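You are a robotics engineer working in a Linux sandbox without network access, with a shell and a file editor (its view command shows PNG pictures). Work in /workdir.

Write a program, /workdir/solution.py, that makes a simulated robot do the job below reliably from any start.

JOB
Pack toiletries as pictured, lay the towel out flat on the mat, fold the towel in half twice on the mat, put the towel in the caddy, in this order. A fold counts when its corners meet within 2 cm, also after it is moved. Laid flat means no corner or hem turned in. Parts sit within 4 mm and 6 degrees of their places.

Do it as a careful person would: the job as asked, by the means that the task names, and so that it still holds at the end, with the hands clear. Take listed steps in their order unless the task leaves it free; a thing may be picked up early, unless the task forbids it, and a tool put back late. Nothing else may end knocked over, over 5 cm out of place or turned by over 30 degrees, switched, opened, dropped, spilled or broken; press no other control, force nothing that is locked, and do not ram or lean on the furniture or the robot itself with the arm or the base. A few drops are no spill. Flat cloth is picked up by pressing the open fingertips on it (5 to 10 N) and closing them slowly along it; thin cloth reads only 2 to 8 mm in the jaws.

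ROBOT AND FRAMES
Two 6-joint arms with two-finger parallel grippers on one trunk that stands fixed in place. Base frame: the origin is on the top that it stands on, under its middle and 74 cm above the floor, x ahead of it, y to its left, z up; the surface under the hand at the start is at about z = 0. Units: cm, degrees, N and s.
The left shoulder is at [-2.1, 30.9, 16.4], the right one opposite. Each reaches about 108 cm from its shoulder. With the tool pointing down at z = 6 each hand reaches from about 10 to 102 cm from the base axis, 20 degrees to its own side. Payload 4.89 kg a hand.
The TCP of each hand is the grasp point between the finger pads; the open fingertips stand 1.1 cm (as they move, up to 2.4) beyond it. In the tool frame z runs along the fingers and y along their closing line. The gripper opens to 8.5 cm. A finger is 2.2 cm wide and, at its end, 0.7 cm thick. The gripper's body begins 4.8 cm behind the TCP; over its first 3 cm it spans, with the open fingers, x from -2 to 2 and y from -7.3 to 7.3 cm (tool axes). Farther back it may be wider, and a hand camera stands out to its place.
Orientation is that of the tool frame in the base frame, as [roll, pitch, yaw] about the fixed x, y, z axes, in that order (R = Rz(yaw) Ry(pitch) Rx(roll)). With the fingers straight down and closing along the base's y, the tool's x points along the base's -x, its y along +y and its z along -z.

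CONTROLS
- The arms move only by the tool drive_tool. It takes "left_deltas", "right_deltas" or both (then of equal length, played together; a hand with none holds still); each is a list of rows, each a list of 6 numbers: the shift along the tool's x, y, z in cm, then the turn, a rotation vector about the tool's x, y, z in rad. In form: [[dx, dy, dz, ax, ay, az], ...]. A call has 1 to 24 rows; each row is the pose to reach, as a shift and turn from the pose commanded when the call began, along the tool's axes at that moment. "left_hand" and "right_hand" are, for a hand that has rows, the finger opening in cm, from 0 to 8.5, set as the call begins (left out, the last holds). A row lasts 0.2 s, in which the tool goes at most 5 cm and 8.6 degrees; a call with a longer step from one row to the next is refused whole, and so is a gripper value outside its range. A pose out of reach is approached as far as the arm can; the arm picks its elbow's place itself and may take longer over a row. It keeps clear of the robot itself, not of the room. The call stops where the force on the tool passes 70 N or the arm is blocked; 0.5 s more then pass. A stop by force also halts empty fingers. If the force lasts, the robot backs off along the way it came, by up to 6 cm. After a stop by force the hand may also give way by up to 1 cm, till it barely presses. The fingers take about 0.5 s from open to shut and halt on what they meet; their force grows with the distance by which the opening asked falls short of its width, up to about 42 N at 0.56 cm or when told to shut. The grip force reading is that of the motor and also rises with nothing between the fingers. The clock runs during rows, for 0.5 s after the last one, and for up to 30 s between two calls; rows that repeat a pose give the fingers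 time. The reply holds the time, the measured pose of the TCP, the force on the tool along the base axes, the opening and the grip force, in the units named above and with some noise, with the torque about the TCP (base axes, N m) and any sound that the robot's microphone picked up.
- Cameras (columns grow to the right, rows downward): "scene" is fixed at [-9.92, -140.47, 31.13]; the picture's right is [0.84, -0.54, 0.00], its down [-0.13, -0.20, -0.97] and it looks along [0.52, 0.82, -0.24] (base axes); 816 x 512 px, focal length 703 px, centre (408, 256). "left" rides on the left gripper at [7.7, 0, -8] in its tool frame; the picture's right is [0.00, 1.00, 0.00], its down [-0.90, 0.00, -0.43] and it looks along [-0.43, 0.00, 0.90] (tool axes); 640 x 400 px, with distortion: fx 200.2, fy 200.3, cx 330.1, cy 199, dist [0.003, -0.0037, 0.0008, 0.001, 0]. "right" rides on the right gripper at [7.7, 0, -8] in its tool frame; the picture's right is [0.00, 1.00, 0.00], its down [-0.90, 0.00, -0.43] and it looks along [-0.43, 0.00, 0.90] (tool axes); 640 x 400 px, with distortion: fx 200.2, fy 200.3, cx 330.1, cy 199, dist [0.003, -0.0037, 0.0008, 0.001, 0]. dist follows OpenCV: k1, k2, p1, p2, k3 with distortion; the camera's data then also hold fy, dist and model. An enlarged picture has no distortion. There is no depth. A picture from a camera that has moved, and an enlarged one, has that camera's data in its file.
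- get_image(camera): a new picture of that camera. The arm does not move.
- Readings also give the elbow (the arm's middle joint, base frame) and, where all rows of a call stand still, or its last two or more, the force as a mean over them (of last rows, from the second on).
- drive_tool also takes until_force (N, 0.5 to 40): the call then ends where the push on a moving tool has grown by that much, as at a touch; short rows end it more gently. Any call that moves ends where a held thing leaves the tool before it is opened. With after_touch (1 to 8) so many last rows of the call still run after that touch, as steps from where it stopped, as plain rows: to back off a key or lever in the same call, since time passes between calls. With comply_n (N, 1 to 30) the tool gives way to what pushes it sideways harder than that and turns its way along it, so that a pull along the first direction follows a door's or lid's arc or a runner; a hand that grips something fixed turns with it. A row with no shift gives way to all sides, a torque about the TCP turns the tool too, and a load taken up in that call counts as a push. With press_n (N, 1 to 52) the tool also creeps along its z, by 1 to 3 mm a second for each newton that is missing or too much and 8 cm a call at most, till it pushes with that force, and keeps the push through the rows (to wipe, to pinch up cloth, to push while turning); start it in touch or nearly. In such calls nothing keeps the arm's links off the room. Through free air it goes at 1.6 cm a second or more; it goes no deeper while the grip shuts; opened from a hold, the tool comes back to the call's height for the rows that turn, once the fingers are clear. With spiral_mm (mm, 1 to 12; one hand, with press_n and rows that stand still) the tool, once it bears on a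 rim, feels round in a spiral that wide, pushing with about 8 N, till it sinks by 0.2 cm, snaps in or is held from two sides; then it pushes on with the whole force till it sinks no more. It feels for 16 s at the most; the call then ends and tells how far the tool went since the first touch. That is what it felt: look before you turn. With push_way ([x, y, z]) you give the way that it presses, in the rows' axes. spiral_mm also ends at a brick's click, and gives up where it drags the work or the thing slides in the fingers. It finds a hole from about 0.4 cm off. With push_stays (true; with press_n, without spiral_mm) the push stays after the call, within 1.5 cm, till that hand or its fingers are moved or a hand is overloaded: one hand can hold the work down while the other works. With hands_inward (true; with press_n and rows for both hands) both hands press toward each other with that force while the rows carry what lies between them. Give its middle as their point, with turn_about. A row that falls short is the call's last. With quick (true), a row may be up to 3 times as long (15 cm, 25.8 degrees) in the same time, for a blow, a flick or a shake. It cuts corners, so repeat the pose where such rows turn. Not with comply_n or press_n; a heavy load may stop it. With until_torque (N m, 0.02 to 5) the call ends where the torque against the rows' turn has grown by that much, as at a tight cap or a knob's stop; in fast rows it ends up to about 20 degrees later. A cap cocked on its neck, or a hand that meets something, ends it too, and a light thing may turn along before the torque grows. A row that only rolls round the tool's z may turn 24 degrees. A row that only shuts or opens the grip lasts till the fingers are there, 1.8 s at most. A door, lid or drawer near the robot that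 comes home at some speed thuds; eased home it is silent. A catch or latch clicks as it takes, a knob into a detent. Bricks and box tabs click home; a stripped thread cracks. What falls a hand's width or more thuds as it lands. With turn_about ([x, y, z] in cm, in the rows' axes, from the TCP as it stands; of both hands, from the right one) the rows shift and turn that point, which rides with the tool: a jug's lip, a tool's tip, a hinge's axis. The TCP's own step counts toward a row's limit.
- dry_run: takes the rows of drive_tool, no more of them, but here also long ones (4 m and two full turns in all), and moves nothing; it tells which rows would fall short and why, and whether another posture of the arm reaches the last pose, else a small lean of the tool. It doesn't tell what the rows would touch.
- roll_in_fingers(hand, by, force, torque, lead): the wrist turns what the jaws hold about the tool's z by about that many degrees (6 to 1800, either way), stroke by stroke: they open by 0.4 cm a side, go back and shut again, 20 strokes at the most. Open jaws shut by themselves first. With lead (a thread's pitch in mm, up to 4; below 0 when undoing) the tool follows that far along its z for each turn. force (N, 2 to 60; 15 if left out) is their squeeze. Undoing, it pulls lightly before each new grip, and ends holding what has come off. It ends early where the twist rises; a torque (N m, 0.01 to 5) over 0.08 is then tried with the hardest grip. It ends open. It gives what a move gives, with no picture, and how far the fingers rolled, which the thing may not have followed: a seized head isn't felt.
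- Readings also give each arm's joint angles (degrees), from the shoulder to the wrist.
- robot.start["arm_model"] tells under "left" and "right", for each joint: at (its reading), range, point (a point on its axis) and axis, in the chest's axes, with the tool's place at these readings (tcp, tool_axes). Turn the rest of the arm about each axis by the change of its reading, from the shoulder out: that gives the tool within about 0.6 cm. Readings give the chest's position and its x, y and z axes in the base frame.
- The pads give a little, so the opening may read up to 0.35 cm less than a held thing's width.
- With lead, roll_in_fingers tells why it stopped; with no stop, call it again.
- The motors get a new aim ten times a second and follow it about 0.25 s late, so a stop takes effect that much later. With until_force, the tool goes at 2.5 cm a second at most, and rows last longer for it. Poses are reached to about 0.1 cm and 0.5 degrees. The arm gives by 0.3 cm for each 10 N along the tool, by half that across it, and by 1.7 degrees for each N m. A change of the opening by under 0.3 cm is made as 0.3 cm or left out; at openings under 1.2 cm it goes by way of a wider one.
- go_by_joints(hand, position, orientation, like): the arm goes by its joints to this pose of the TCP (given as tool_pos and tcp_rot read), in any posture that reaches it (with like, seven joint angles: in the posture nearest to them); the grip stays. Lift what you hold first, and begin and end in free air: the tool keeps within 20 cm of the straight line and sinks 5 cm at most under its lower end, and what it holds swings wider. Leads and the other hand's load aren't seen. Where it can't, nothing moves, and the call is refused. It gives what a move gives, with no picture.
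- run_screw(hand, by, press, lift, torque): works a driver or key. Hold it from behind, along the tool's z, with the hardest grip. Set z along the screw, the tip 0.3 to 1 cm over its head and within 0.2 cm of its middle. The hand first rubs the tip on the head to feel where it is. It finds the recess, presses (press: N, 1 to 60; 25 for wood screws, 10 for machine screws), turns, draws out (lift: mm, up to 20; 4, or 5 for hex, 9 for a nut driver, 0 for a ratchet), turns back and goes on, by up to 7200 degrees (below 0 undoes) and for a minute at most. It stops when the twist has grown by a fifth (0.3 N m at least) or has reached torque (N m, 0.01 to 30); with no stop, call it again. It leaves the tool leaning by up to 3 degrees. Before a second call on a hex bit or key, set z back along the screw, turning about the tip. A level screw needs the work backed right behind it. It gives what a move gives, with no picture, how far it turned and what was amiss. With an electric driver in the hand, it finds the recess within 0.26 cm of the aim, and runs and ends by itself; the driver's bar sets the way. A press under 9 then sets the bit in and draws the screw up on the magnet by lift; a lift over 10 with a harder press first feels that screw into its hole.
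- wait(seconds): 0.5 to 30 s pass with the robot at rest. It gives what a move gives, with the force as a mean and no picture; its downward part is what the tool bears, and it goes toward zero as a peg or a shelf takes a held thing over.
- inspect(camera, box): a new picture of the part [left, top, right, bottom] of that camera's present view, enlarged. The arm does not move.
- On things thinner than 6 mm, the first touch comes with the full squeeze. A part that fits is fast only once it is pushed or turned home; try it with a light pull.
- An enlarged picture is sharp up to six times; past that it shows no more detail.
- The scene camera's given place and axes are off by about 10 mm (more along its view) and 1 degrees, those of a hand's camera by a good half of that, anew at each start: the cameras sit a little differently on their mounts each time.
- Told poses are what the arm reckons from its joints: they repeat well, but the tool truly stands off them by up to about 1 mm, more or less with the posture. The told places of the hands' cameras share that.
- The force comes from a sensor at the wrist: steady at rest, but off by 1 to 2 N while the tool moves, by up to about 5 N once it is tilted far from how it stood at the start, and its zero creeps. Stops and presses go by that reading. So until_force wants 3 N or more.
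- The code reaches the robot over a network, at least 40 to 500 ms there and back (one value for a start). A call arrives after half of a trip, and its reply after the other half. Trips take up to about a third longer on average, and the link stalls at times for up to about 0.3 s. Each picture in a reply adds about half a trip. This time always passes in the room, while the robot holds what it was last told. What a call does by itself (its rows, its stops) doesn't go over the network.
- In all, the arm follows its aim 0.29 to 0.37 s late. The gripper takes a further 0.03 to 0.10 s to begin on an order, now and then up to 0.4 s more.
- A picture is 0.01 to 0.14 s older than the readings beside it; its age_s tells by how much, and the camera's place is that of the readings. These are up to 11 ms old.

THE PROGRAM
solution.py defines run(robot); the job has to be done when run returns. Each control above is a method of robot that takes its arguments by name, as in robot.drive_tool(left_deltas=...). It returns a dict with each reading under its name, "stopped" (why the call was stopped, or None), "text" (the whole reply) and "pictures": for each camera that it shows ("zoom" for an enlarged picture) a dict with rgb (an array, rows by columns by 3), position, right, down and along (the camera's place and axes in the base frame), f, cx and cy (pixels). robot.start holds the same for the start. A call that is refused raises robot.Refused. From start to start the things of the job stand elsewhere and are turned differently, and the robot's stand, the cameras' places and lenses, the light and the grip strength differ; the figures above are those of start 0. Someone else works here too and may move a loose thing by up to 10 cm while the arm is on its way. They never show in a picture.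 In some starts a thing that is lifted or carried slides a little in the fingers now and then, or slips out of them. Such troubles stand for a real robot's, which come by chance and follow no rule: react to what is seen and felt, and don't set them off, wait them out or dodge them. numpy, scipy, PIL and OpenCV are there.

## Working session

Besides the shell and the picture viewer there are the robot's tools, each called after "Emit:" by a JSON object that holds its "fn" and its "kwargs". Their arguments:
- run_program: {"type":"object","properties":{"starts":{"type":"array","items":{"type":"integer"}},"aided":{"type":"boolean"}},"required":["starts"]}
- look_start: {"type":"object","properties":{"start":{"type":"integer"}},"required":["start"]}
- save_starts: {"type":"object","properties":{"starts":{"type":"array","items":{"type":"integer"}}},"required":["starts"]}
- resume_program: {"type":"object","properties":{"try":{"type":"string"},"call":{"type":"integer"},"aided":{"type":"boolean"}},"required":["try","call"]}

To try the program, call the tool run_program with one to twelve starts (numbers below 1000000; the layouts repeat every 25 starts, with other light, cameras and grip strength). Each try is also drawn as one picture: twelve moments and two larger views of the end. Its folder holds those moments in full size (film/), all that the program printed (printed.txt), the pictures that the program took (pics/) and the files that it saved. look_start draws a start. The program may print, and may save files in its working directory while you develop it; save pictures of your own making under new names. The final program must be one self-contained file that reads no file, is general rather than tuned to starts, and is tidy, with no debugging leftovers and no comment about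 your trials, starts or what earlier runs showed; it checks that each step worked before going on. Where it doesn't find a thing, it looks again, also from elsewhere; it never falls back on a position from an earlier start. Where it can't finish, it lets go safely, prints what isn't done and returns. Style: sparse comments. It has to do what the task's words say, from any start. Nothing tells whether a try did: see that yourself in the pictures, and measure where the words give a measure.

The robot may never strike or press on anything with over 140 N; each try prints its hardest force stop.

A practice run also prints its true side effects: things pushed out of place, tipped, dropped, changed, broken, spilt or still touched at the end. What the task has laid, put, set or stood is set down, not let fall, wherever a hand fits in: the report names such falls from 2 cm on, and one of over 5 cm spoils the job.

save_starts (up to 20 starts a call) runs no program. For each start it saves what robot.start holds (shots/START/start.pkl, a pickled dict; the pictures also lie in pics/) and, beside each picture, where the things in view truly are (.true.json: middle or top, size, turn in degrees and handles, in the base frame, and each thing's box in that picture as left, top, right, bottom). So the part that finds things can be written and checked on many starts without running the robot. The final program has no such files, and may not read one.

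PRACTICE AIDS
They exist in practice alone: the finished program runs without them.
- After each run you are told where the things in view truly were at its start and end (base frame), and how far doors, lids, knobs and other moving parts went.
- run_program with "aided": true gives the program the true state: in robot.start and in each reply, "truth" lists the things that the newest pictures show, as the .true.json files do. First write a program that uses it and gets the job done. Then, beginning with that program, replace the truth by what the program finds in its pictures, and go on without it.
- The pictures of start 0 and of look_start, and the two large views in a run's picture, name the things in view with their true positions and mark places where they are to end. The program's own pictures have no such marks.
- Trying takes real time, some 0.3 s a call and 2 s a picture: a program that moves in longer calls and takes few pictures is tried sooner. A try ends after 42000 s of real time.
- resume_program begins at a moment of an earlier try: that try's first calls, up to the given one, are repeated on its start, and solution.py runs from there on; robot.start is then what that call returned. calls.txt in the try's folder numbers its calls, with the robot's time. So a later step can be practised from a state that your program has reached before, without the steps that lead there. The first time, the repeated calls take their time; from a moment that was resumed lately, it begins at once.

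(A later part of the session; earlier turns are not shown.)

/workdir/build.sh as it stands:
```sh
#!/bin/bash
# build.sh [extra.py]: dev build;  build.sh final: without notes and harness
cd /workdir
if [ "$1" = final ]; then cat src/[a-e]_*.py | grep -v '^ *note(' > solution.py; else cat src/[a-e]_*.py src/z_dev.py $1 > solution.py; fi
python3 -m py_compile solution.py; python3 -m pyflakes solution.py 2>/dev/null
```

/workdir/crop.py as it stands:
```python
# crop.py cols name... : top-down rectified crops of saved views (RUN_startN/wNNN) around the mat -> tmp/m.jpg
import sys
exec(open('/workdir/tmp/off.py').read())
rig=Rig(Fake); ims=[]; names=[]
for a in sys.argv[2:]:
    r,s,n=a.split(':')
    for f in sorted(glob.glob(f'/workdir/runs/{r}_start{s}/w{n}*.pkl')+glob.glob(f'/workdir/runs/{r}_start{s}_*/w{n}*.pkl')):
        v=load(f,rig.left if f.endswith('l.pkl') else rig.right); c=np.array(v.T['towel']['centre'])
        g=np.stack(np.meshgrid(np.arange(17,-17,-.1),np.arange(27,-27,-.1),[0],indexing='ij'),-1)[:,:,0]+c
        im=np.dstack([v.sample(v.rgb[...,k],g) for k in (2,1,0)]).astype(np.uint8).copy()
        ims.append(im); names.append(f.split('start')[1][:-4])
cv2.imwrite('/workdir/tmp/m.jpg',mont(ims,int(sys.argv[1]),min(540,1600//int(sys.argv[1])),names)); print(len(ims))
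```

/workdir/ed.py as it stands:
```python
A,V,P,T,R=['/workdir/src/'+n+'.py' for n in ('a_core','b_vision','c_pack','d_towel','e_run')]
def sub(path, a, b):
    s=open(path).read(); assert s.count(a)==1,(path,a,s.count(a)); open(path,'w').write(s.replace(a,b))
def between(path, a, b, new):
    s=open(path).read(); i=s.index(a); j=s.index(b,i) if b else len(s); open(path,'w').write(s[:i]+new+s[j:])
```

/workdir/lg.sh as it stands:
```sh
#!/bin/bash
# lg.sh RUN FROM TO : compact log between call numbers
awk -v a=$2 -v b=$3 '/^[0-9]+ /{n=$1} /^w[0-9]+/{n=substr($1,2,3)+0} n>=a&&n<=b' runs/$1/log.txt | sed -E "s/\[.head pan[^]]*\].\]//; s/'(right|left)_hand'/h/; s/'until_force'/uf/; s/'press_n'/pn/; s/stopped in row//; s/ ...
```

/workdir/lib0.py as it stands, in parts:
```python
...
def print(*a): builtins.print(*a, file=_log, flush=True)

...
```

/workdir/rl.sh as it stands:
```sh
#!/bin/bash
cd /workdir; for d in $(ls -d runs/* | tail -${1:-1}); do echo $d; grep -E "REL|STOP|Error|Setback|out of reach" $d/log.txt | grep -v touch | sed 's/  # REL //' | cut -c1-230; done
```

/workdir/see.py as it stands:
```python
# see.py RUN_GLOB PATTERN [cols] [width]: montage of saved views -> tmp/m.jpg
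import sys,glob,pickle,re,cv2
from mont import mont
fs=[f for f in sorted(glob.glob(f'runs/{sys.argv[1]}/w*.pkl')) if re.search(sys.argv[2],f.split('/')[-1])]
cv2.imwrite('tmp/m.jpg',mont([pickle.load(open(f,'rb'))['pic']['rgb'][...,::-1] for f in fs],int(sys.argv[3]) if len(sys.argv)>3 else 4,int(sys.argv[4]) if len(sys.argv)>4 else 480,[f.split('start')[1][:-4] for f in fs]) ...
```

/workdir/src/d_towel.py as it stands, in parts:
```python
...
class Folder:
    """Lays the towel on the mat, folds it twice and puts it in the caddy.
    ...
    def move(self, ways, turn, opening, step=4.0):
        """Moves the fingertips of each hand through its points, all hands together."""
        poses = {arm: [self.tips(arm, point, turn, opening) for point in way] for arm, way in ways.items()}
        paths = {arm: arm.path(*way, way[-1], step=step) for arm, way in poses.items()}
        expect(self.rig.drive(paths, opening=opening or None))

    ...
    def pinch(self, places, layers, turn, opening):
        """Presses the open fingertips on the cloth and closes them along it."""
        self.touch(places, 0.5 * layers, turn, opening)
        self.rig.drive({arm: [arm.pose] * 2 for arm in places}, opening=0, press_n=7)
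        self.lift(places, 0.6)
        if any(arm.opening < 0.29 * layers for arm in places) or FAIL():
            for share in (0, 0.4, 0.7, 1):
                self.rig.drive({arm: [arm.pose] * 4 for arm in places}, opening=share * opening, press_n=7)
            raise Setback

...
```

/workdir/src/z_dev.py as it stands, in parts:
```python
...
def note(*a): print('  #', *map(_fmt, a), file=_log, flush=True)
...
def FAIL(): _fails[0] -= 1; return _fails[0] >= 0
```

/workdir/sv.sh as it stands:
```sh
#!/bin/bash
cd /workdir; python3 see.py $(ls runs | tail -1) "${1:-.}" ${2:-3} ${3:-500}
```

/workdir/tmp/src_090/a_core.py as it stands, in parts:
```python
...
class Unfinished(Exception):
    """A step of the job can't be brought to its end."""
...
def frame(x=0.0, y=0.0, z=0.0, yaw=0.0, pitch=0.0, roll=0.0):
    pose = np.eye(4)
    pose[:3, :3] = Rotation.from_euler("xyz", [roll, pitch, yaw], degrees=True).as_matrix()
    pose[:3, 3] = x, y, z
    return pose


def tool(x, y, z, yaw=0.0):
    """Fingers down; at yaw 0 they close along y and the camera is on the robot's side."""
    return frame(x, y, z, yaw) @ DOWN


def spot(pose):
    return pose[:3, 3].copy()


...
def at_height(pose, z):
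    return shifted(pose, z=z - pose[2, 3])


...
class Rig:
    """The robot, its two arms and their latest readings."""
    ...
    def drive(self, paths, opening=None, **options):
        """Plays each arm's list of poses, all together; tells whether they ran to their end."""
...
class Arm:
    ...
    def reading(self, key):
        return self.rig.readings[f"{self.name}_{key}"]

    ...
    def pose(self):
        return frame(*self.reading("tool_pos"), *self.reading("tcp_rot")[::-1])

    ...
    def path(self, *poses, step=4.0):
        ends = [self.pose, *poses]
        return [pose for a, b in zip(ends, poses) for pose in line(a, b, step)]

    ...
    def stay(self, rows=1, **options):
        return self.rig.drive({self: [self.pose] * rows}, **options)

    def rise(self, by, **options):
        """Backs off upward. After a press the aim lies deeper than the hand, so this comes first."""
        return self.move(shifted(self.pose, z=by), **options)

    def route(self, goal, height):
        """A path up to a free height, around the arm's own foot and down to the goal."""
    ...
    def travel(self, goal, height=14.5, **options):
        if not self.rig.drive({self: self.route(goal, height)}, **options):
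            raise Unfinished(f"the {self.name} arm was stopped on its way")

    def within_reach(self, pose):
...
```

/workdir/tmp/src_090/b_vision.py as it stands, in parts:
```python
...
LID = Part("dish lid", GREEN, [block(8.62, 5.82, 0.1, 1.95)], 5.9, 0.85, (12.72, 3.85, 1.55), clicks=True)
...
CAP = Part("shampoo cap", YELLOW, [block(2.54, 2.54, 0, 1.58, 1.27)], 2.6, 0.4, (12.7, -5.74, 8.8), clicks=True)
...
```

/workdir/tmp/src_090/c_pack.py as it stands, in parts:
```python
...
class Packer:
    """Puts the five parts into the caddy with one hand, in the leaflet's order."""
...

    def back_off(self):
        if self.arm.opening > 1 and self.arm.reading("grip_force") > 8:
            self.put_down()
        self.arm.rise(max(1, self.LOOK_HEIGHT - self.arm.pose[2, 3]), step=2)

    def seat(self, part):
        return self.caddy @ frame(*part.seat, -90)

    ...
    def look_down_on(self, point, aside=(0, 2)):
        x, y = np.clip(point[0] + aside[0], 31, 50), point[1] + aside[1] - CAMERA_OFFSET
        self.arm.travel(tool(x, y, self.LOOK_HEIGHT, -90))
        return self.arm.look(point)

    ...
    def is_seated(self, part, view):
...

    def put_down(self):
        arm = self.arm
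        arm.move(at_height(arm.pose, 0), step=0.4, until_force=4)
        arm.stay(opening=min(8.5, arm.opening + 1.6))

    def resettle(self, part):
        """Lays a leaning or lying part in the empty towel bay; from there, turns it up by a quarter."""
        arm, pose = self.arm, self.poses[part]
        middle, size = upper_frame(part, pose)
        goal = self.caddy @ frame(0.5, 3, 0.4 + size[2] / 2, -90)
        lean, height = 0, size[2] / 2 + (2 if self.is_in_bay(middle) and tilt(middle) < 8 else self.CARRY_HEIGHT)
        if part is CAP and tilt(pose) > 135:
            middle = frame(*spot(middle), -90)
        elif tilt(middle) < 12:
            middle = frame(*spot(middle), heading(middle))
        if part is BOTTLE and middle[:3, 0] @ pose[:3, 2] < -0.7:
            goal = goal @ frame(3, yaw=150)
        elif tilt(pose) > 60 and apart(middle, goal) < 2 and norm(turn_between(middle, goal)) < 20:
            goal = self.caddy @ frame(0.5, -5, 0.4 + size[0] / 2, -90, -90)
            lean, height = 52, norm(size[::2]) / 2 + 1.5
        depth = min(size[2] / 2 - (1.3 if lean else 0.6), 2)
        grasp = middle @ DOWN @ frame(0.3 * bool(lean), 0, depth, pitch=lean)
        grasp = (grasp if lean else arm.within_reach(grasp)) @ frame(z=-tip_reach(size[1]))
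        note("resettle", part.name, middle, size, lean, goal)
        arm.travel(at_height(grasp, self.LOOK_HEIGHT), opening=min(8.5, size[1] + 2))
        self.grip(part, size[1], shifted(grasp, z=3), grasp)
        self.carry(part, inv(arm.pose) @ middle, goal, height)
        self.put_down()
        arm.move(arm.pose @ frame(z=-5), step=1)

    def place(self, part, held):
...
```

```bash
cd /workdir && sed -i 's/dict(twice=0,stowed=90)/dict(twice=0,stowed=-90)/' s2.py && python3 s2.py 093; ./rl.sh; ./sv.sh 'overview|stow' 4 400
```

```text
30: @2 once (-0.5 -1.3)(-0.7 -0.6) p0.76 p0.76 p1.96 p3.47 p5.08 SB@13:pinch @17 once (-0.5 -0.7)(-0.7 -0.6) p0.88 p0.85 p2.03 p3.56 p5.04 SB@28:pinch @32 once (-0.6 -0.7)(-0.7 -0.6) p0.95 p0.92 p2.03 p3.53 p5.04 SB@43:pinch @47 once (-0.5 -0.6)(-0.7 -0.6) p0.85 @66 twice (-0.9 -0.1)(-0.6 -0.6)(-0.6 -1.3) =1.4 t3.5 @94 END (-1.0 -0.4)(-0.6 -0.4)(-0.5 -1.4) =1.5 t3.8 c1(-13.7 6.3)
runs/093_start30
  # SETBACK pinch:raise Setback
  # SETBACK pinch:raise Setback
  # SETBACK pinch:raise Setback
seen (-0.9 -0.1)(-0.6 -0.6)(-0.6 -1.3) =1.4 c1 [-6.3 -9.7  0.4] z0 2.2 top 3.5
pinched 0.85 (-0.8 0.1)(-0.6 -0.6)(-0.5 -1.2) =1.3 c1 [-6.2 -9.5  0.4] z0 2.2 top 5.3
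led 0.35 (-1.0 0.0)(-0.6 -0.6)(-0.6 -1.2) =1.4 c1 [-5.4 -4.5  0.4] z0 2.3 top 10.8
led 1 (-0.9 -0.6)(-0.6 -0.5)(-0.4 -1.4) =1.4 c1 [-3.7 -5.   0.7] z0 2.5 top 10.8
seen (-1.0 -0.5)(-0.7 -0.4)(-0.5 -1.4) =1.5 c1 [-6.2 -9.2  0.7] z0 2.5 top 6.4
seen (-1.0 -0.4)(-0.6 -0.4)(-0.5 -1.4) =1.5 c1 [-6.2 -9.4  0.7] z0 2.5 top 3.8
8
```

View /workdir/tmp/m.jpg

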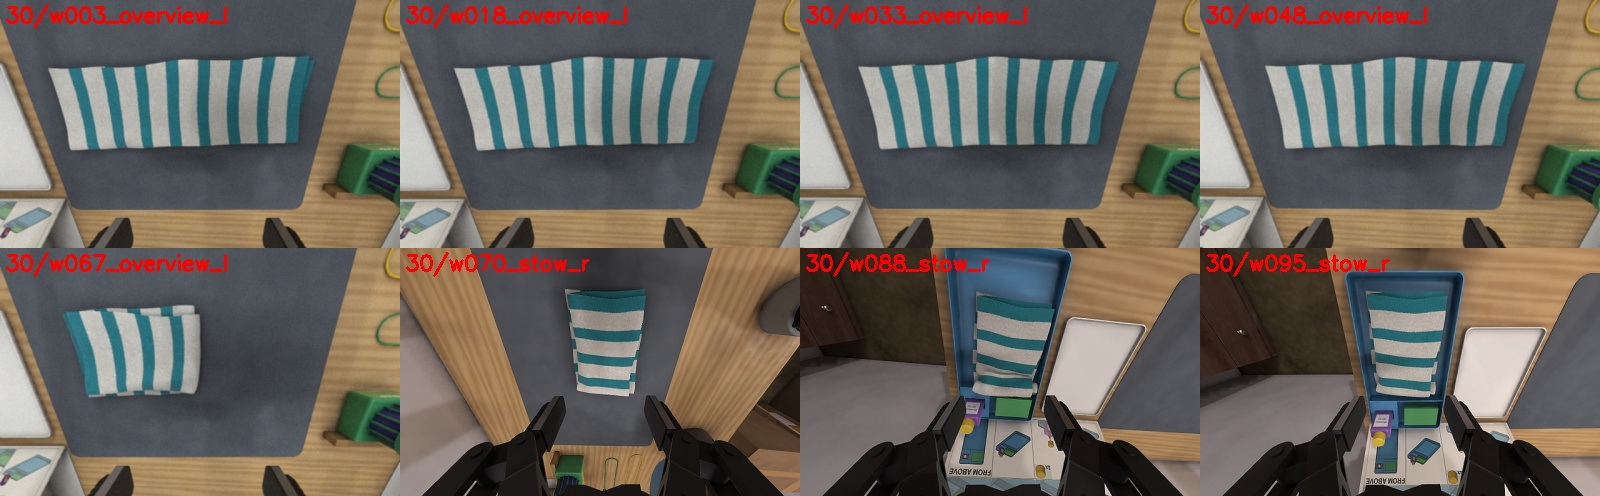

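```bash
cd /workdir && grep -l "passed its limit" runs/0[5-9]*/log.txt; ./lg.sh 077_start32 17 24 230; python3 crop.py 4 077:33:195 077:31:177 077:35:177 077:47:174; grep -A3 "STAGE twice" runs/077_start33/log.txt | head -3 | cut -c1-150; grep -h "STAGE twice" runs/077*/log.txt
```

```text
runs/052_start24/log.txt
runs/053_start2/log.txt
runs/074_start12/log.txt
runs/077_start32/log.txt
runs/081_start120/log.txt
17 pick r t=35.0 p=[28.28,-19.17,5.43] r=[-179.6,0.0,84.9] F=[-0.6,1.4,1.2] o=6.78 g=0.0 {uf: 8} 
w018_pick_r
 # close [ 28.31 -19.18 0.33 85.12] [[0.56 0.99] [0.22 0.97] [0.26 0.98]]
19 grip r t=37.1 p=[28.28,-19.2,3.51] r=[179.8,0.4,85.4] F=[0.0,1.0,0.5] o=6.78 g=0.0 {uf: 6} 
20 grip r t=38.5 p=[28.3,-19.19,3.58] r=[180.0,0.3,85.4] F=[-0.5,0.7,3.3] o=5.18 g=33.1 {h: 4.5} 
21 carry r t=40.8 p=[28.93,-22.57,7.79] r=[85.9] F=[-1.3,1.3,0.4] o=4.61 g=0.1 STOP row 7 (right hand): the held thing left the tool; the commanded pose is now the measured one 
 = soap dish [28.0,-20.2,1.3] -93.0 0
 # SETBACK carry:expect(arrived)
22 rise r t=42.6 p=[28.9,-22.56,14.5] r=[85.9] F=[-0.9,1.0,-0.2] o=4.61 g=0.1 
23 look_down_on r t=44.4 p=[31.0,-28.23,14.47] r=[89.7] F=[-0.5,2.2,0.3] o=4.61 g=0.1 
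w024_look_down_on_r
4
  # STAGE twice 1.10
196 park l t=388.5 p=[35.97, 47.27, 31.99] r=[179.9, 0.1, 179.8] F=[-0.5, -1.7, 0.5] o=4.56 g=0.0   
197 approach r t=392.8 p=[36.34, -12.18, 8.37] r=[-179.8, -0.2, 96.6] F=[0.0, -0.3, 0.0] o=7.53 g=0.0 {'right_hand': 7.5}  
  # STAGE twice 0.80
  # STAGE twice 0.10
  # STAGE twice 1.10
  # STAGE twice 0.90
  # STAGE twice 0.60
  # STAGE twice 0.50
  # STAGE twice 0.10
  # STAGE twice 0.10
  # STAGE twice 0.10
  # STAGE twice 0.10
```

View /workdir/tmp/m.jpg

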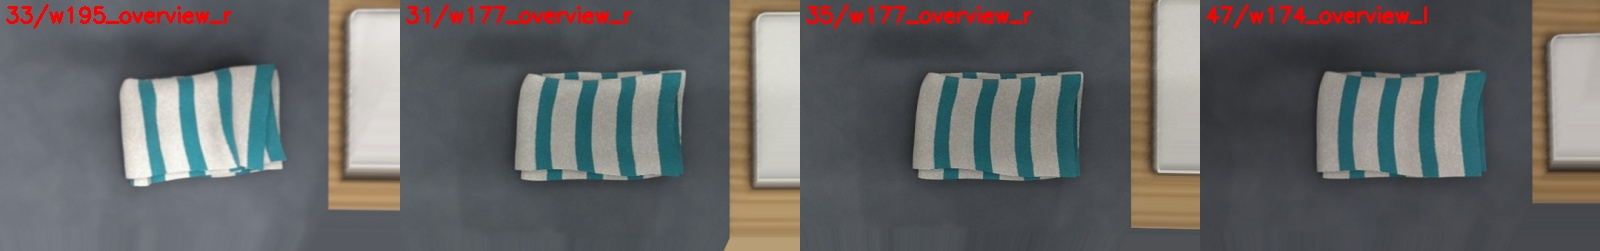

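```bash
cd /workdir && n=$(grep "passed its limit" runs/077_start32/log.txt | cut -d' ' -f1); ./lg.sh 077_start32 $((n-8)) $((n+2)) 250; grep -B6 "passed its limit" runs/074_start12/log.txt | cut -c1-200 | grep -v '^ *='
```

```text
23 look_down_on r t=44.4 p=[31.0,-28.23,14.47] r=[89.7] F=[-0.5,2.2,0.3] o=4.61 g=0.1 
w024_look_down_on_r
25 look_down_on r t=46.8 p=[34.97,-18.76,14.53] r=[90.2] F=[-0.5,0.8,0.1] o=4.61 g=0.0 
w026_look_down_on_r
 # upright soap dish [ 28. -20.1 0.35 86.5 ] 0.38
 # hollow soap dish 7.67
27 pick r t=49.2 p=[28.05,-20.14,14.55] r=[179.9,-0.2,86.5] F=[-0.4,1.7,1.0] o=6.78 g=0.1 {h: 6.8} 
28 pick r t=53.9 p=[27.89,-20.18,5.41] r=[180.0,0.3,86.5] F=[-0.3,1.7,0.3] o=6.78 g=0.1 {uf: 8} 
w029_pick_r
 # close [ 27.98 -20.1 0.29 86.54] [[0.46 0.98] [0.39 0.95] [0.31 0.97]]
30 grip r t=56.1 p=[28.05,-20.06,3.45] r=[-179.9,-0.2,86.5] F=[-0.4,1.9,0.9] o=6.78 g=0.0 {uf: 6} 
31 grip r t=57.5 p=[28.02,-20.06,3.51] r=[86.5] F=[0.1,1.2,0.6] o=5.44 g=0.5 {h: 4.5} STOP row 1 (right hand): the force on the tool passed its limit at 70 N (the readings are from after the stop); the commanded pose is now the me 
32 grip r t=58.8 p=[28.02,-20.06,3.5] r=[86.5] F=[0.1,0.9,0.0] o=7.71 g=0.1 {h: 7.7} 
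 # SETBACK grip:raise Setback
33 rise r t=61.0 p=[28.05,-20.06,14.5] r=[86.5] F=[-0.2,1.2,0.5] o=7.71 g=0.1 
125 touch r t=307.9 p=[38.91, -32.94, 4.39] r=[179.4, 0.5, -86.8] F=[-5.7, -1.0, 41.9] o=8.06 g=23.3 {'left_hand': 7.5, 'right_hand': 7.5}  
126 touch l t=309.3 p=[37.3, -6.54, 3.09] r=[179.7, 0.1, 93.1] F=[-0.5, 0.2, 4.6] o=7.55 g=1.3 {'until_force': 3.5} STOP row 3 (left hand): touch 
127 touch r t=310.5 p=[38.99, -32.97, 4.69] r=[179.6, 0.7, -86.7] F=[-0.6, 0.7, 4.1] o=7.33 g=0.8 {'until_force': 3.5} STOP row 2 (right hand): touch 
128 draw l t=313.7 p=[38.94, 5.25, 2.95] r=[179.6, -0.1, 92.2] F=[0.2, 0.8, 1.2] o=7.55 g=0.5 {'press_n': 5} STOP row 12 (right hand): the force on the tool passed its limit at 89 N (the readings are 
128 draw r t=313.7 p=[40.31, -22.66, 4.61] r=[-178.4, -1.0, -92.4] F=[-0.8, 0.2, -0.1] o=7.71 g=0.0 {'press_n': 5} STOP row 12 (right hand): the force on the tool passed its limit at 89 N (the reading
```

```bash
cd /workdir && cat > src/e_run.py <<'E'
# ---------------------------------------------------------------- the job

def withdraw(arm):
    """Sets down what the hand may still hold and takes the hand clear."""
    if arm.is_holding():
        arm.put_down()
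    arm.rise(max(1, 28 - arm.pose[2, 3]), step=2)


def run(robot):
    rig = Rig(robot)
    packer = Packer(rig.right)
    to_do = "packing the toiletries; laying out, folding and stowing the towel"
    try:
        rig.drive({arm: arm.path(tool(*arm.pose[:2, 3], 38)) for arm in (rig.left, rig.right)})
        rig.left.travel(tool(36, 55, 40))
        packer.run()
        note("STAGE packed")
        to_do = "laying out, folding and stowing the towel"
        Folder(rig, packer).run()
        to_do = "packing the toiletries"
        packer.check()
    except (Unfinished, robot.Refused) as reason:
        note("UNFINISHED", reason)
        print(f"Not done: {to_do} ({reason}).")
    for arm in (rig.right, rig.left):
        withdraw(arm)
E
python3 - <<'E'
from ed import *
sub(T," or FAIL():",":")
sub(A,'''        if not self.rig.drive({self: self.route(goal, height)}, **options):
            raise Unfinished(f"the {self.name} arm was stopped on its way")
''','''        if not any(self.rig.drive({self: self.route(goal, level)}, **options) for level in (height, height + 6)):
            raise Unfinished(f"the {self.name} arm was stopped on its way")

    def is_holding(self):
        return self.opening > 0.25 and self.reading("grip_force") > 8

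    def put_down(self):
        self.move(at_height(self.pose, 0), step=0.4, until_force=4)
        self.stay(opening=min(8.5, self.opening + 1.6))
''')
sub(P,'''        if self.arm.opening > 1 and self.arm.reading("grip_force") > 8:
            self.put_down()
''','''        if self.arm.is_holding():
            self.arm.put_down()
''')
between(P,"    def put_down(self):","    def resettle","")
sub(P,"        self.put_down()\n        arm.move(arm.pose @ frame(z=-5)","        arm.put_down()\n        arm.move(arm.pose @ frame(z=-5)")
sub(P,'''    def back_off(self):''','''    def check(self):
        """The lid and the cap, on top of the rest, show whether all is still in place."""
        for part in (LID, CAP):
            if not self.is_seated(part, self.look_down_on(spot(self.seat(part)))):
                raise Unfinished(f"the {part.name} has left its place")

    def back_off(self):''')
E
./build.sh
```

```text
(no output)
```

Emit:
{"fn": "run_program", "kwargs": {"starts": [38,39,40,41,42,43,44,45,46,48,52,54], "aided": true}}

```text
start 38: the program ran to its end; ended at 429 s after 210 calls; force stops 0; side effects: none; picture: runs/094_start38/film.png
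truly, at the start (base frame, cm): caddy middle [34.4, -92.1, 1.6], turned -85.0 degrees; soap dish middle [31.5, -68.5, 1.3], turned -90.0 degrees; pink soap middle [40.0, -68.5, 1.6], turned -85.0 degrees; travel shampoo middle [46.0, -76.6, 5.1], turned 0.0 degrees; soap dish lid middle [48.3, -68.5, 1.5], turned -90.0 degrees; shampoo cap middle [35.0, -76.6, 1.3], turned 90.0 degrees; towel middle [31.7, -20.2, 0.4], its own corners [[19.1, 2.9, 0.6], [17.1, -41.0, 0.4], [44.6, -42.6, 0.4], [45.1, 0.7, 0.1]], 100% lying open; mat top [38.5, -33.0, 0.2], turned -90.0 degrees; caddy top [29.7, -92.5, 0.4], turned -85.0 degrees; mosquito trap middle [47.0, 4.6, 6.9], turned -89.0 degrees; emergency lantern middle [47.3, 16.4, 7.5], turned -90.0 degrees; white toiletry tray middle [40.0, -71.0, 0.6], turned -90.0 degrees; green lead middle [32.0, 13.8, 0.2]; wifi router middle [48.1, 27.8, 7.3], turned -90.0 degrees; yellow lead middle [22.5, 10.3, 0.2]; green small plug middle [34.2, 28.5, 0.5], turned 0.0 degrees
truly, at the end (base frame, cm): caddy middle [34.6, -92.1, 1.6], turned -85.0 degrees; soap dish middle [47.0, -87.3, 1.3], turned -85.0 degrees; travel shampoo middle [47.8, -96.8, 5.1], turned -85.0 degrees; soap dish lid middle [47.0, -87.3, 2.6], turned -85.0 degrees; shampoo cap middle [47.8, -96.8, 9.5], turned 94.0 degrees; towel middle [30.3, -93.1, 1.6], its own corners [[19.8, -86.9, 2.3], [20.5, -86.5, 0.7], [19.0, -87.0, 1.1], [19.7, -87.4, 1.8]], 27% lying open; mat top [38.5, -33.0, 0.2], turned -90.0 degrees; caddy top [29.9, -92.5, 0.4], turned -85.0 degrees; caddy leaflet middle [64.6, -82.0, 13.3], turned -90.0 degrees; charging chart middle [63.9, 39.0, 18.7], turned -90.0 degrees; wifi router middle [48.1, 27.8, 7.3], turned -90.0 degrees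; green small plug middle [34.2, 28.5, 0.5], turned 0.0 degrees; green wide plug middle [29.8, 28.7, 0.5], turned 0.0 degrees; emergency lantern middle [47.3, 16.4, 7.5], turned -90.0 degrees; white toiletry tray middle [40.0, -71.0, 0.6], turned -90.0 degrees

start 39: the program ran to its end; ended at 449 s after 216 calls; force stops 0; side effects: none; picture: runs/094_start39/film.png
truly, at the start (base frame, cm): caddy middle [33.2, -91.1, 1.6], turned -89.0 degrees; soap dish middle [31.5, -68.5, 1.3], turned -90.0 degrees; pink soap middle [40.0, -68.5, 1.6], turned -85.0 degrees; travel shampoo middle [46.0, -76.6, 5.1], turned 0.0 degrees; soap dish lid middle [48.3, -68.5, 1.5], turned -90.0 degrees; shampoo cap middle [35.0, -76.6, 1.3], turned 90.0 degrees; towel middle [33.8, -19.8, 0.4], its own corners [[23.7, 5.0, 0.8], [16.6, -38.5, 0.3], [43.6, -44.0, 0.4], [50.4, -0.5, 0.3]], 100% lying open; mat top [38.5, -33.0, 0.2], turned -90.0 degrees; caddy top [28.5, -91.2, 0.4], turned -89.0 degrees; mosquito trap middle [47.0, 4.5, 6.8], turned -90.0 degrees; emergency lantern middle [47.3, 16.4, 7.5], turned -90.0 degrees; white toiletry tray middle [40.0, -71.0, 0.6], turned -90.0 degrees; green lead middle [32.0, 13.8, 0.2]; yellow lead middle [22.5, 10.3, 0.2]; wifi router middle [48.1, 27.8, 7.3], turned -90.0 degrees; caddy leaflet middle [64.9, -82.5, 13.3], turned -90.0 degrees
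truly, at the end (base frame, cm): caddy middle [33.3, -91.2, 1.6], turned -89.0 degrees; soap dish middle [45.9, -87.0, 1.3], turned -89.0 degrees; pink soap middle [45.9, -86.9, 2.0], turned -89.0 degrees; travel shampoo middle [46.1, -96.6, 5.1], turned -89.0 degrees; soap dish lid middle [45.9, -87.0, 2.6], turned -89.0 degrees; shampoo cap middle [46.1, -96.6, 9.5], turned 82.0 degrees; towel middle [29.0, -91.9, 1.6], its own corners [[19.4, -85.0, 2.9], [18.9, -85.4, 0.7], [18.3, -85.2, 1.3], [18.7, -85.6, 2.1]], 27% lying open; mat top [38.5, -33.0, 0.2], turned -90.0 degrees; caddy top [28.6, -91.3, 0.4], turned -89.0 degrees; charging chart middle [63.9, 39.0, 18.7], turned -90.0 degrees; caddy leaflet middle [64.9, -82.5, 13.3], turned -90.0 degrees; battery pack middle [47.1, 61.2, 6.9], turned -90.0 degrees; wifi router middle [48.1, 27.8, 7.3], turned -90.0 degrees; green small plug middle [34.2, 28.5, 0.5], turned 0.0 degrees; green wide plug middle [29.8, 28.7, 0.5], turned 0.0 degrees; yellow small plug middle [24.7, 24.2, 0.6], turned 0.0 degrees

start 40: the program ran to its end; ended at 491 s after 217 calls; force stops 0; side effects: none; picture: runs/094_start40/film.png
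truly, at the start (base frame, cm): caddy middle [33.6, -93.3, 1.6], turned -90.0 degrees; soap dish middle [31.8, -69.6, 1.3], turned -92.0 degrees; pink soap middle [40.3, -69.9, 1.6], turned -87.0 degrees; travel shampoo middle [46.0, -78.2, 5.1], turned -2.0 degrees; soap dish lid middle [48.6, -70.2, 1.5], turned -92.0 degrees; shampoo cap middle [35.0, -77.8, 1.3], turned 88.0 degrees; towel middle [34.2, -20.5, 0.4], its own corners [[21.8, 3.3, 0.7], [19.0, -40.7, 0.4], [46.4, -43.4, 0.4], [48.7, -0.3, 0.3]], 100% lying open; mat top [38.5, -33.0, 0.2], turned -90.0 degrees; caddy top [28.9, -93.4, 0.4], turned -90.0 degrees; mosquito trap middle [47.0, 4.5, 6.8], turned -90.0 degrees; emergency lantern middle [47.3, 16.4, 7.5], turned -90.0 degrees; green lead middle [32.0, 13.8, 0.2]; wifi router middle [48.1, 27.8, 7.3], turned -90.0 degrees; white toiletry tray middle [40.2, -72.4, 0.6], turned -92.0 degrees; yellow lead middle [22.5, 10.3, 0.2]
truly, at the end (base frame, cm): caddy middle [33.8, -93.4, 1.6], turned -90.0 degrees; soap dish middle [46.5, -89.5, 1.3], turned -90.0 degrees; travel shampoo middle [46.5, -99.1, 5.1], turned -90.0 degrees; soap dish lid middle [46.5, -89.5, 2.6], turned -90.0 degrees; shampoo cap middle [46.5, -99.1, 9.5], turned 89.0 degrees; towel middle [28.7, -93.6, 1.6], its own corners [[19.1, -86.5, 2.7], [19.2, -86.7, 0.7], [18.2, -86.7, 1.3], [18.5, -87.2, 1.9]], 27% lying open; mat top [38.5, -33.0, 0.2], turned -90.0 degrees; caddy top [29.1, -93.4, 0.4], turned -90.0 degrees; charging chart middle [63.9, 39.0, 18.7], turned -90.0 degrees; battery pack middle [47.1, 61.2, 6.9], turned -90.0 degrees; caddy leaflet middle [64.6, -82.0, 13.3], turned -90.0 degrees; wifi router middle [48.1, 27.8, 7.3], turned -90.0 degrees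; green small plug middle [34.2, 28.5, 0.5], turned 0.0 degrees; green wide plug middle [29.8, 28.7, 0.5], turned 0.0 degrees; yellow small plug middle [24.7, 24.2, 0.6], turned 0.0 degrees; emergency lantern middle [47.3, 16.4, 7.5], turned -90.0 degrees

start 41: the program ran to its end; ended at 462 s after 211 calls; force stops 0; side effects: none; picture: runs/094_start41/film.png
truly, at the start (base frame, cm): caddy middle [36.0, -41.6, 1.6], turned -90.0 degrees; soap dish middle [31.5, -18.5, 1.3], turned -90.0 degrees; pink soap middle [40.0, -18.5, 1.6], turned -85.0 degrees; travel shampoo middle [46.0, -26.6, 5.1], turned 0.0 degrees; soap dish lid middle [48.3, -18.5, 1.5], turned -90.0 degrees; shampoo cap middle [35.0, -26.6, 1.3], turned 90.0 degrees; towel middle [38.4, 29.2, 0.4], its own corners [[26.7, 53.2, 0.3], [22.6, 9.3, 0.4], [50.0, 5.8, 0.4], [53.2, 49.7, 0.9]], 100% lying open; mat top [38.5, 17.0, 0.2], turned -90.0 degrees; caddy top [31.3, -41.6, 0.4], turned -90.0 degrees; caddy leaflet middle [64.6, -32.0, 13.3], turned -90.0 degrees; white toiletry tray middle [40.0, -21.0, 0.6], turned -90.0 degrees
truly, at the end (base frame, cm): caddy middle [36.1, -41.6, 1.6], turned -90.0 degrees; soap dish middle [48.9, -37.8, 1.3], turned -90.0 degrees; pink soap middle [48.8, -37.9, 2.0], turned -91.0 degrees; travel shampoo middle [48.8, -47.5, 5.1], turned -90.0 degrees; soap dish lid middle [48.9, -37.8, 2.6], turned -90.0 degrees; shampoo cap middle [48.8, -47.5, 9.5], turned 103.0 degrees; towel middle [31.8, -41.9, 1.6], its own corners [[21.7, -35.3, 2.5], [22.2, -35.0, 0.7], [21.6, -35.1, 1.5], [21.3, -35.6, 2.0]], 26% lying open; mat top [38.5, 17.0, 0.2], turned -90.0 degrees; caddy top [31.4, -41.6, 0.4], turned -90.0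 degrees; emergency lantern middle [47.3, 66.4, 7.5], turned -90.0 degrees; mosquito trap middle [47.0, 54.5, 6.8], turned -90.0 degrees; caddy leaflet middle [64.6, -32.0, 13.3], turned -90.0 degrees; green lead middle [32.0, 63.8, 0.2]; yellow lead middle [22.5, 60.3, 0.2]; charging chart middle [63.8, 89.0, 18.7], turned -90.0 degrees; white toiletry tray middle [40.0, -21.0, 0.6], turned -90.0 degrees

start 42: the program ran to its end; ended at 382 s after 184 calls; force stops 0; side effects: none; picture: runs/094_start42/film.png
truly, at the start (base frame, cm): caddy middle [34.6, -91.5, 1.6], turned -93.0 degrees; soap dish middle [31.5, -68.5, 1.3], turned -90.0 degrees; pink soap middle [40.0, -68.5, 1.6], turned -85.0 degrees; travel shampoo middle [46.0, -76.6, 5.1], turned 0.0 degrees; soap dish lid middle [48.3, -68.5, 1.5], turned -90.0 degrees; shampoo cap middle [35.0, -76.6, 1.3], turned 90.0 degrees; towel middle [33.9, -18.8, 0.4], its own corners [[19.5, 3.6, 0.7], [20.9, -40.5, 0.4], [48.5, -40.1, 0.4], [45.4, 1.9, 1.4]], 100% lying open; mat top [38.5, -33.0, 0.2], turned -90.0 degrees; caddy top [29.9, -91.3, 0.4], turned -93.0 degrees; mosquito trap middle [46.2, 6.6, 6.8], turned -98.0 degrees; white toiletry tray middle [40.0, -71.0, 0.6], turned -90.0 degrees; emergency lantern middle [47.3, 16.4, 7.5], turned -90.0 degrees; green lead middle [32.0, 13.8, 0.2]; yellow lead middle [22.5, 10.3, 0.2]; caddy leaflet middle [64.6, -82.0, 13.3], turned -90.0 degrees; wifi router middle [48.1, 27.8, 7.3], turned -90.0 degrees
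truly, at the end (base frame, cm): caddy middle [34.6, -91.6, 1.6], turned -94.0 degrees; soap dish middle [47.6, -88.6, 1.3], turned -93.0 degrees; pink soap middle [47.6, -88.6, 2.0], turned -94.0 degrees; travel shampoo middle [47.0, -98.2, 5.1], turned -93.0 degrees; soap dish lid middle [47.6, -88.6, 2.6], turned -93.0 degrees; shampoo cap middle [47.0, -98.2, 9.5], turned 86.0 degrees; towel middle [35.9, -46.5, 1.6], its own corners [[41.4, -40.3, 3.6], [29.3, -56.7, 0.5], [29.3, -57.0, 1.2], [30.7, -59.5, 2.6]], 27% lying open; mat top [38.5, -33.0, 0.2], turned -90.0 degrees; caddy top [30.0, -91.4, 0.4], turned -94.0 degrees; charging chart middle [63.9, 39.0, 18.7], turned -90.0 degrees; battery pack middle [47.1, 61.2, 6.9], turned -90.0 degrees; wifi router middle [48.1, 27.8, 7.3], turned -90.0 degrees; green small plug middle [34.2, 28.5, 0.5], turned 0.0 degrees; green wide plug middle [29.8, 28.7, 0.5], turned 0.0 degrees; yellow small plug middle [24.7, 24.2, 0.6], turned 0.0 degrees; emergency lantern middle [47.3, 16.4, 7.5], turned -90.0 degrees
Not done: laying out, folding and stowing the towel (the corners of the second fold don't meet).

start 43: the program ran to its end; ended at 500 s after 216 calls; force stops 0; side effects: none; picture: runs/094_start43/film.png
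truly, at the start (base frame, cm): caddy middle [35.5, -42.8, 1.6], turned -89.0 degrees; soap dish middle [31.5, -18.5, 1.3], turned -90.0 degrees; pink soap middle [40.0, -18.5, 1.6], turned -85.0 degrees; travel shampoo middle [46.0, -26.6, 5.1], turned 0.0 degrees; soap dish lid middle [48.3, -18.5, 1.5], turned -90.0 degrees; shampoo cap middle [35.0, -26.6, 1.3], turned 90.0 degrees; towel middle [40.7, 28.3, 0.4], its own corners [[27.9, 51.5, 0.3], [26.2, 7.5, 0.4], [53.8, 5.9, 0.4], [54.6, 49.0, 1.9]], 100% lying open; mat top [38.5, 17.0, 0.2], turned -90.0 degrees; caddy top [30.8, -42.9, 0.4], turned -89.0 degrees; caddy leaflet middle [64.5, -32.4, 13.3], turned -90.0 degrees; white toiletry tray middle [40.0, -21.0, 0.6], turned -90.0 degrees
truly, at the end (base frame, cm): caddy middle [35.6, -42.8, 1.6], turned -89.0 degrees; soap dish middle [48.3, -38.8, 1.3], turned -89.0 degrees; pink soap middle [48.3, -38.8, 2.0], turned -89.0 degrees; travel shampoo middle [48.4, -48.2, 5.1], turned -89.0 degrees; soap dish lid middle [48.3, -38.8, 2.6], turned -89.0 degrees; shampoo cap middle [48.4, -48.2, 9.5], turned 91.0 degrees; towel middle [31.5, -43.7, 1.6], its own corners [[21.6, -36.5, 2.4], [22.1, -36.7, 0.7], [21.2, -36.9, 1.3], [21.0, -37.2, 1.8]], 27% lying open; mat top [38.5, 17.0, 0.2], turned -90.0 degrees; caddy top [30.9, -42.8, 0.4], turned -89.0 degrees; emergency lantern middle [47.3, 66.4, 7.5], turned -90.0 degrees; wifi router middle [48.1, 77.8, 7.3], turned -90.0 degrees; mosquito trap middle [47.0, 54.5, 6.8], turned -90.0 degrees; caddy leaflet middle [64.5, -32.4, 13.3], turned -90.0 degrees; green lead middle [32.0, 63.8, 0.2]; charging chart middle [63.8, 89.0, 18.7], turned -90.0 degrees; white toiletry tray middle [40.0,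 -21.0, 0.6], turned -90.0 degrees

start 44: the program ran to its end; ended at 382 s after 189 calls; force stops 0; side effects: none; picture: runs/094_start44/film.png
truly, at the start (base frame, cm): caddy middle [36.5, -37.1, 1.6], turned -92.0 degrees; soap dish middle [22.2, -14.2, 1.3], turned -87.0 degrees; pink soap middle [30.7, -13.8, 1.6], turned -82.0 degrees; travel shampoo middle [37.1, -21.6, 5.1], turned 3.0 degrees; soap dish lid middle [39.0, -13.4, 1.5], turned -87.0 degrees; shampoo cap middle [26.1, -22.1, 1.3], turned 93.0 degrees; towel middle [37.0, 34.7, 0.5], its own corners [[17.9, 53.5, 0.3], [27.9, 11.3, 0.4], [54.9, 16.2, 0.4], [44.6, 54.8, 2.0]], 100% lying open; mat top [38.5, 22.0, 0.2], turned -90.0 degrees; caddy top [31.8, -36.9, 0.4], turned -92.0 degrees; caddy leaflet middle [64.6, -27.0, 13.3], turned -90.0 degrees; white toiletry tray middle [30.8, -16.3, 0.6], turned -87.0 degrees
truly, at the end (base frame, cm): caddy middle [36.5, -37.1, 1.6], turned -92.0 degrees; pink soap middle [49.4, -33.8, 2.0], turned -92.0 degrees; travel shampoo middle [49.0, -43.4, 5.1], turned -93.0 degrees; soap dish lid middle [49.4, -33.8, 2.6], turned -92.0 degrees; shampoo cap middle [49.0, -43.4, 9.5], turned 97.0 degrees; towel middle [35.8, 13.1, 1.4], its own corners [[30.5, 3.2, 2.3], [30.2, 2.8, 0.4], [30.1, 2.0, 1.1], [31.4, 0.8, 1.9]], 27% lying open; mat top [38.5, 22.0, 0.2], turned -90.0 degrees; caddy top [31.8, -36.9, 0.4], turned -92.0 degrees; emergency lantern middle [47.3, 71.4, 7.5], turned -90.0 degrees; mosquito trap middle [47.0, 59.5, 6.8], turned -90.0 degrees; wifi router middle [48.1, 82.8, 7.3], turned -90.0 degrees; green lead middle [32.0, 68.8, 0.2]; yellow lead middle [22.5, 65.3, 0.2]; charging chart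 middle [63.9, 94.0, 18.7], turned -90.0 degrees; white toiletry tray middle [30.8, -16.3, 0.6], turned -87.0 degrees
Not done: laying out, folding and stowing the towel (the right arm was stopped on its way).

start 45: the program ran to its end; ended at 467 s after 216 calls; force stops 0; side effects: none; picture: runs/094_start45/film.png
truly, at the start (base frame, cm): caddy middle [26.9, -92.2, 1.6], turned -95.0 degrees; soap dish middle [31.5, -68.5, 1.3], turned -90.0 degrees; pink soap middle [40.0, -68.5, 1.6], turned -85.0 degrees; travel shampoo middle [46.0, -76.6, 5.1], turned 0.0 degrees; soap dish lid middle [48.3, -68.5, 1.5], turned -90.0 degrees; shampoo cap middle [35.0, -76.6, 1.3], turned 90.0 degrees; towel middle [32.4, -21.6, 0.4], its own corners [[18.9, 1.6, 0.6], [17.9, -42.5, 0.4], [45.4, -44.2, 0.4], [46.3, -0.2, 0.3]], 100% lying open; mat top [38.5, -33.0, 0.2], turned -90.0 degrees; caddy top [22.2, -91.8, 0.4], turned -95.0 degrees; mosquito trap middle [47.0, 4.5, 6.8], turned -90.0 degrees; emergency lantern middle [47.3, 16.4, 7.5], turned -90.0 degrees; green lead middle [32.0, 13.8, 0.2]; wifi router middle [48.1, 27.8, 7.3], turned -90.0 degrees; yellow lead middle [22.5, 10.3, 0.2]; green small plug middle [34.2, 28.5, 0.5], turned 0.0 degrees; white toiletry tray middle [40.0, -71.0, 0.6], turned -90.0 degrees
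truly, at the end (base frame, cm): caddy middle [26.9, -92.3, 1.6], turned -95.0 degrees; soap dish middle [39.9, -89.6, 1.3], turned -95.0 degrees; travel shampoo middle [38.9, -99.2, 5.1], turned -95.0 degrees; soap dish lid middle [39.9, -89.6, 2.6], turned -95.0 degrees; shampoo cap middle [38.9, -99.2, 9.5], turned 85.0 degrees; towel middle [22.4, -91.9, 1.6], its own corners [[13.4, -84.2, 2.3], [12.8, -84.6, 0.7], [12.0, -84.5, 1.3], [12.7, -84.8, 1.9]], 28% lying open; mat top [38.5, -33.0, 0.2], turned -90.0 degrees; caddy top [22.2, -91.8, 0.4], turned -95.0 degrees; charging chart middle [63.9, 39.0, 18.7], turned -90.0 degrees; wifi router middle [48.1, 27.8, 7.3], turned -90.0 degrees; green small plug middle [34.2, 28.5, 0.5], turned 0.0 degrees; green wide plug middle [29.8, 28.7, 0.5], turned 0.0 degrees; caddy leaflet middle [64.6, -82.0, 13.3], turned -90.0 degrees; yellow small plug middle [24.7, 24.2, 0.6], turned 0.0 degrees; emergency lantern middle [47.3, 16.4, 7.5], turned -90.0 degrees; yellow wide plug middle [20.3, 24.2, 0.5], turned 0.0 degrees

start 46: the program ran to its end; ended at 453 s after 205 calls; force stops 0; side effects: none; picture: runs/094_start46/film.png
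truly, at the start (base frame, cm): caddy middle [31.5, -92.5, 1.6], turned -88.0 degrees; soap dish middle [28.0, -69.1, 1.3], turned -87.0 degrees; pink soap middle [36.5, -68.7, 1.6], turned -82.0 degrees; travel shampoo middle [42.9, -76.5, 5.1], turned 3.0 degrees; soap dish lid middle [44.8, -68.3, 1.5], turned -87.0 degrees; shampoo cap middle [31.9, -77.0, 1.3], turned 93.0 degrees; towel middle [33.7, -21.5, 0.4], its own corners [[20.0, 1.6, 0.7], [19.4, -42.5, 0.4], [46.9, -44.0, 0.4], [47.5, -0.2, 0.7]], 100% lying open; mat top [38.5, -33.0, 0.2], turned -90.0 degrees; caddy top [26.8, -92.7, 0.4], turned -88.0 degrees; mosquito trap middle [47.0, 4.5, 6.8], turned -90.0 degrees; emergency lantern middle [47.3, 16.4, 7.5], turned -90.0 degrees; green lead middle [32.0, 13.8, 0.2]; wifi router middle [48.1, 27.8, 7.3], turned -90.0 degrees; yellow lead middle [22.5, 10.3, 0.2]; white toiletry tray middle [36.7, -71.2, 0.6], turned -87.0 degrees; green small plug middle [34.2, 28.5, 0.5], turned 0.0 degrees
truly, at the end (base frame, cm): caddy middle [31.6, -92.5, 1.6], turned -88.0 degrees; soap dish middle [44.2, -88.2, 1.3], turned -88.0 degrees; travel shampoo middle [44.5, -97.8, 5.1], turned -88.0 degrees; soap dish lid middle [44.2, -88.2, 2.7], turned -88.0 degrees; shampoo cap middle [44.5, -97.8, 9.5], turned 95.0 degrees; towel middle [27.1, -92.8, 1.6], its own corners [[18.1, -86.0, 2.4], [16.6, -86.6, 0.7], [16.0, -86.2, 1.3], [16.9, -86.8, 1.9]], 28% lying open; mat top [38.5, -33.0, 0.2], turned -90.0 degrees; caddy top [26.9, -92.7, 0.4], turned -88.0 degrees; charging chart middle [63.9, 39.0, 18.7], turned -90.0 degrees; caddy leaflet middle [64.5, -82.0, 13.3], turned -91.0 degrees; wifi router middle [48.1, 27.8, 7.3], turned -90.0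 degrees; green small plug middle [34.2, 28.5, 0.5], turned 0.0 degrees; green wide plug middle [29.8, 28.7, 0.5], turned 0.0 degrees; yellow small plug middle [24.7, 24.2, 0.6], turned 0.0 degrees; emergency lantern middle [47.3, 16.4, 7.5], turned -90.0 degrees; yellow wide plug middle [20.3, 24.2, 0.5], turned 0.0 degrees

start 48: the program ran to its end; ended at 449 s after 215 calls; force stops 0; side effects: none; picture: runs/094_start48/film.png
truly, at the start (base frame, cm): caddy middle [36.0, -43.1, 1.6], turned -91.0 degrees; soap dish middle [31.5, -18.5, 1.3], turned -90.0 degrees; pink soap middle [40.0, -18.5, 1.6], turned -85.0 degrees; travel shampoo middle [46.0, -26.6, 5.1], turned 0.0 degrees; soap dish lid middle [48.3, -18.5, 1.5], turned -90.0 degrees; shampoo cap middle [35.0, -26.6, 1.3], turned 90.0 degrees; towel middle [33.6, 29.6, 0.4], its own corners [[16.9, 50.5, 0.4], [22.3, 6.8, 0.4], [49.8, 9.3, 0.4], [43.9, 52.7, 0.1]], 100% lying open; mat top [38.5, 17.0, 0.2], turned -90.0 degrees; caddy top [31.3, -43.0, 0.4], turned -91.0 degrees; caddy leaflet middle [64.6, -32.0, 13.3], turned -90.0 degrees; white toiletry tray middle [40.0, -21.0, 0.6], turned -90.0 degrees
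truly, at the end (base frame, cm): caddy middle [35.9, -43.1, 1.6], turned -91.0 degrees; soap dish middle [48.7, -39.4, 1.3], turned -91.0 degrees; pink soap middle [48.6, -39.4, 2.0], turned -90.0 degrees; travel shampoo middle [48.6, -49.0, 5.1], turned -91.0 degrees; soap dish lid middle [48.7, -39.4, 2.6], turned -91.0 degrees; shampoo cap middle [48.6, -49.0, 9.5], turned 88.0 degrees; towel middle [31.1, -43.4, 1.6], its own corners [[20.9, -36.6, 2.4], [22.0, -36.2, 0.7], [20.8, -36.2, 1.2], [21.0, -36.6, 1.8]], 27% lying open; mat top [38.5, 17.0, 0.2], turned -90.0 degrees; caddy top [31.2, -43.0, 0.4], turned -91.0 degrees; emergency lantern middle [47.3, 66.4, 7.5], turned -90.0 degrees; wifi router middle [48.1, 77.8, 7.3], turned -90.0 degrees; mosquito trap middle [46.7, 53.8, 6.8], turned -85.0 degrees; green lead middle [32.0, 63.8, 0.2]; caddy leaflet middle [64.6, -32.0, 13.3], turned -90.0 degrees; charging chart middle [63.9, 89.0, 18.7], turned -90.0 degrees; white toiletry tray middle [40.0, -21.0, 0.6], turned -90.0 degrees

start 52: the program ran to its end; ended at 584 s after 230 calls; force stops 0; side effects: none; picture: runs/094_start52/film.png
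truly, at the start (base frame, cm): caddy middle [32.4, -62.6, 1.6], turned -88.0 degrees; soap dish middle [29.8, -39.4, 1.3], turned -90.0 degrees; pink soap middle [38.3, -39.4, 1.6], turned -85.0 degrees; travel shampoo middle [44.3, -47.5, 5.1], turned 0.0 degrees; soap dish lid middle [46.6, -39.4, 1.5], turned -90.0 degrees; shampoo cap middle [33.3, -47.5, 1.3], turned 90.0 degrees; towel middle [38.0, 10.5, 0.4], its own corners [[29.3, 35.7, 0.7], [20.0, -7.4, 0.4], [46.8, -14.0, 0.4], [54.9, 29.1, 1.0]], 100% lying open; mat top [38.5, -3.0, 0.2], turned -90.0 degrees; caddy top [27.7, -62.7, 0.4], turned -88.0 degrees; white toiletry tray middle [38.3, -41.9, 0.6], turned -90.0 degrees; caddy leaflet middle [64.6, -52.0, 13.3], turned -90.0 degrees
truly, at the end (base frame, cm): caddy middle [32.5, -62.6, 1.6], turned -88.0 degrees; soap dish middle [45.1, -58.3, 1.3], turned -88.0 degrees; pink soap middle [45.2, -58.2, 2.0], turned -88.0 degrees; travel shampoo middle [45.5, -67.8, 5.1], turned -88.0 degrees; soap dish lid middle [45.1, -58.3, 2.6], turned -88.0 degrees; shampoo cap middle [45.5, -67.8, 9.5], turned 92.0 degrees; towel middle [28.2, -63.8, 1.6], its own corners [[18.6, -57.1, 2.4], [18.4, -57.1, 0.7], [17.3, -57.2, 1.3], [17.9, -57.9, 1.9]], 28% lying open; mat top [38.5, -3.0, 0.2], turned -90.0 degrees; caddy top [27.8, -62.7, 0.4], turned -88.0 degrees; emergency lantern middle [47.3, 46.4, 7.5], turned -90.0 degrees; mosquito trap middle [46.3, 34.7, 6.8], turned -83.0 degrees; green lead middle [32.0, 43.8, 0.2]; caddy leaflet middle [64.6, -52.0, 13.3], turned -90.0 degrees; yellow lead middle [22.5, 40.3, 0.2]; charging chart middle [63.8, 69.0, 18.7], turned -90.0 degrees; white toiletry tray middle [38.3, -41.9, 0.6], turned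 -90.0 degrees

start 54: the program ran to its end; ended at 460 s after 221 calls; force stops 0; side effects: none; picture: runs/094_start54/film.png
truly, at the start (base frame, cm): caddy middle [35.3, -51.2, 1.6], turned -92.0 degrees; soap dish middle [31.5, -28.5, 1.3], turned -90.0 degrees; pink soap middle [40.0, -28.5, 1.6], turned -85.0 degrees; travel shampoo middle [46.0, -36.6, 5.1], turned 0.0 degrees; soap dish lid middle [48.3, -28.5, 1.5], turned -90.0 degrees; shampoo cap middle [35.0, -36.6, 1.3], turned 90.0 degrees; towel middle [33.2, 20.2, 0.4], its own corners [[20.4, 43.8, 0.5], [18.2, -0.3, 0.4], [45.7, -2.5, 0.4], [47.0, 40.6, 0.1]], 100% lying open; mat top [38.5, 7.0, 0.2], turned -90.0 degrees; caddy top [30.6, -51.0, 0.4], turned -92.0 degrees; caddy leaflet middle [64.6, -42.0, 13.3], turned -90.0 degrees; white toiletry tray middle [40.0, -31.0, 0.6], turned -90.0 degrees
truly, at the end (base frame, cm): caddy middle [35.3, -51.3, 1.6], turned -92.0 degrees; soap dish middle [48.2, -47.9, 1.3], turned -92.0 degrees; pink soap middle [48.1, -48.0, 2.0], turned -93.0 degrees; travel shampoo middle [47.9, -57.6, 5.1], turned -92.0 degrees; soap dish lid middle [48.2, -47.9, 2.6], turned -92.0 degrees; shampoo cap middle [47.9, -57.6, 9.5], turned 84.0 degrees; towel middle [31.0, -51.4, 1.7], its own corners [[20.5, -44.1, 1.9], [23.0, -44.0, 0.7], [21.7, -44.0, 1.0], [20.3, -44.2, 1.3]], 27% lying open; mat top [38.5, 7.0, 0.2], turned -90.0 degrees; caddy top [30.6, -51.1, 0.4], turned -92.0 degrees; mosquito trap middle [46.8, 44.5, 6.8], turned -91.0 degrees; caddy leaflet middle [64.6, -42.0, 13.3], turned -90.0 degrees; green lead middle [32.0, 53.8, 0.2]; yellow lead middle [22.5, 50.3, 0.2]; charging chart middle [63.8, 79.0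, 18.7], turned -90.0 degrees; white toiletry tray middle [40.0, -31.0, 0.6], turned -90.0 degrees
```

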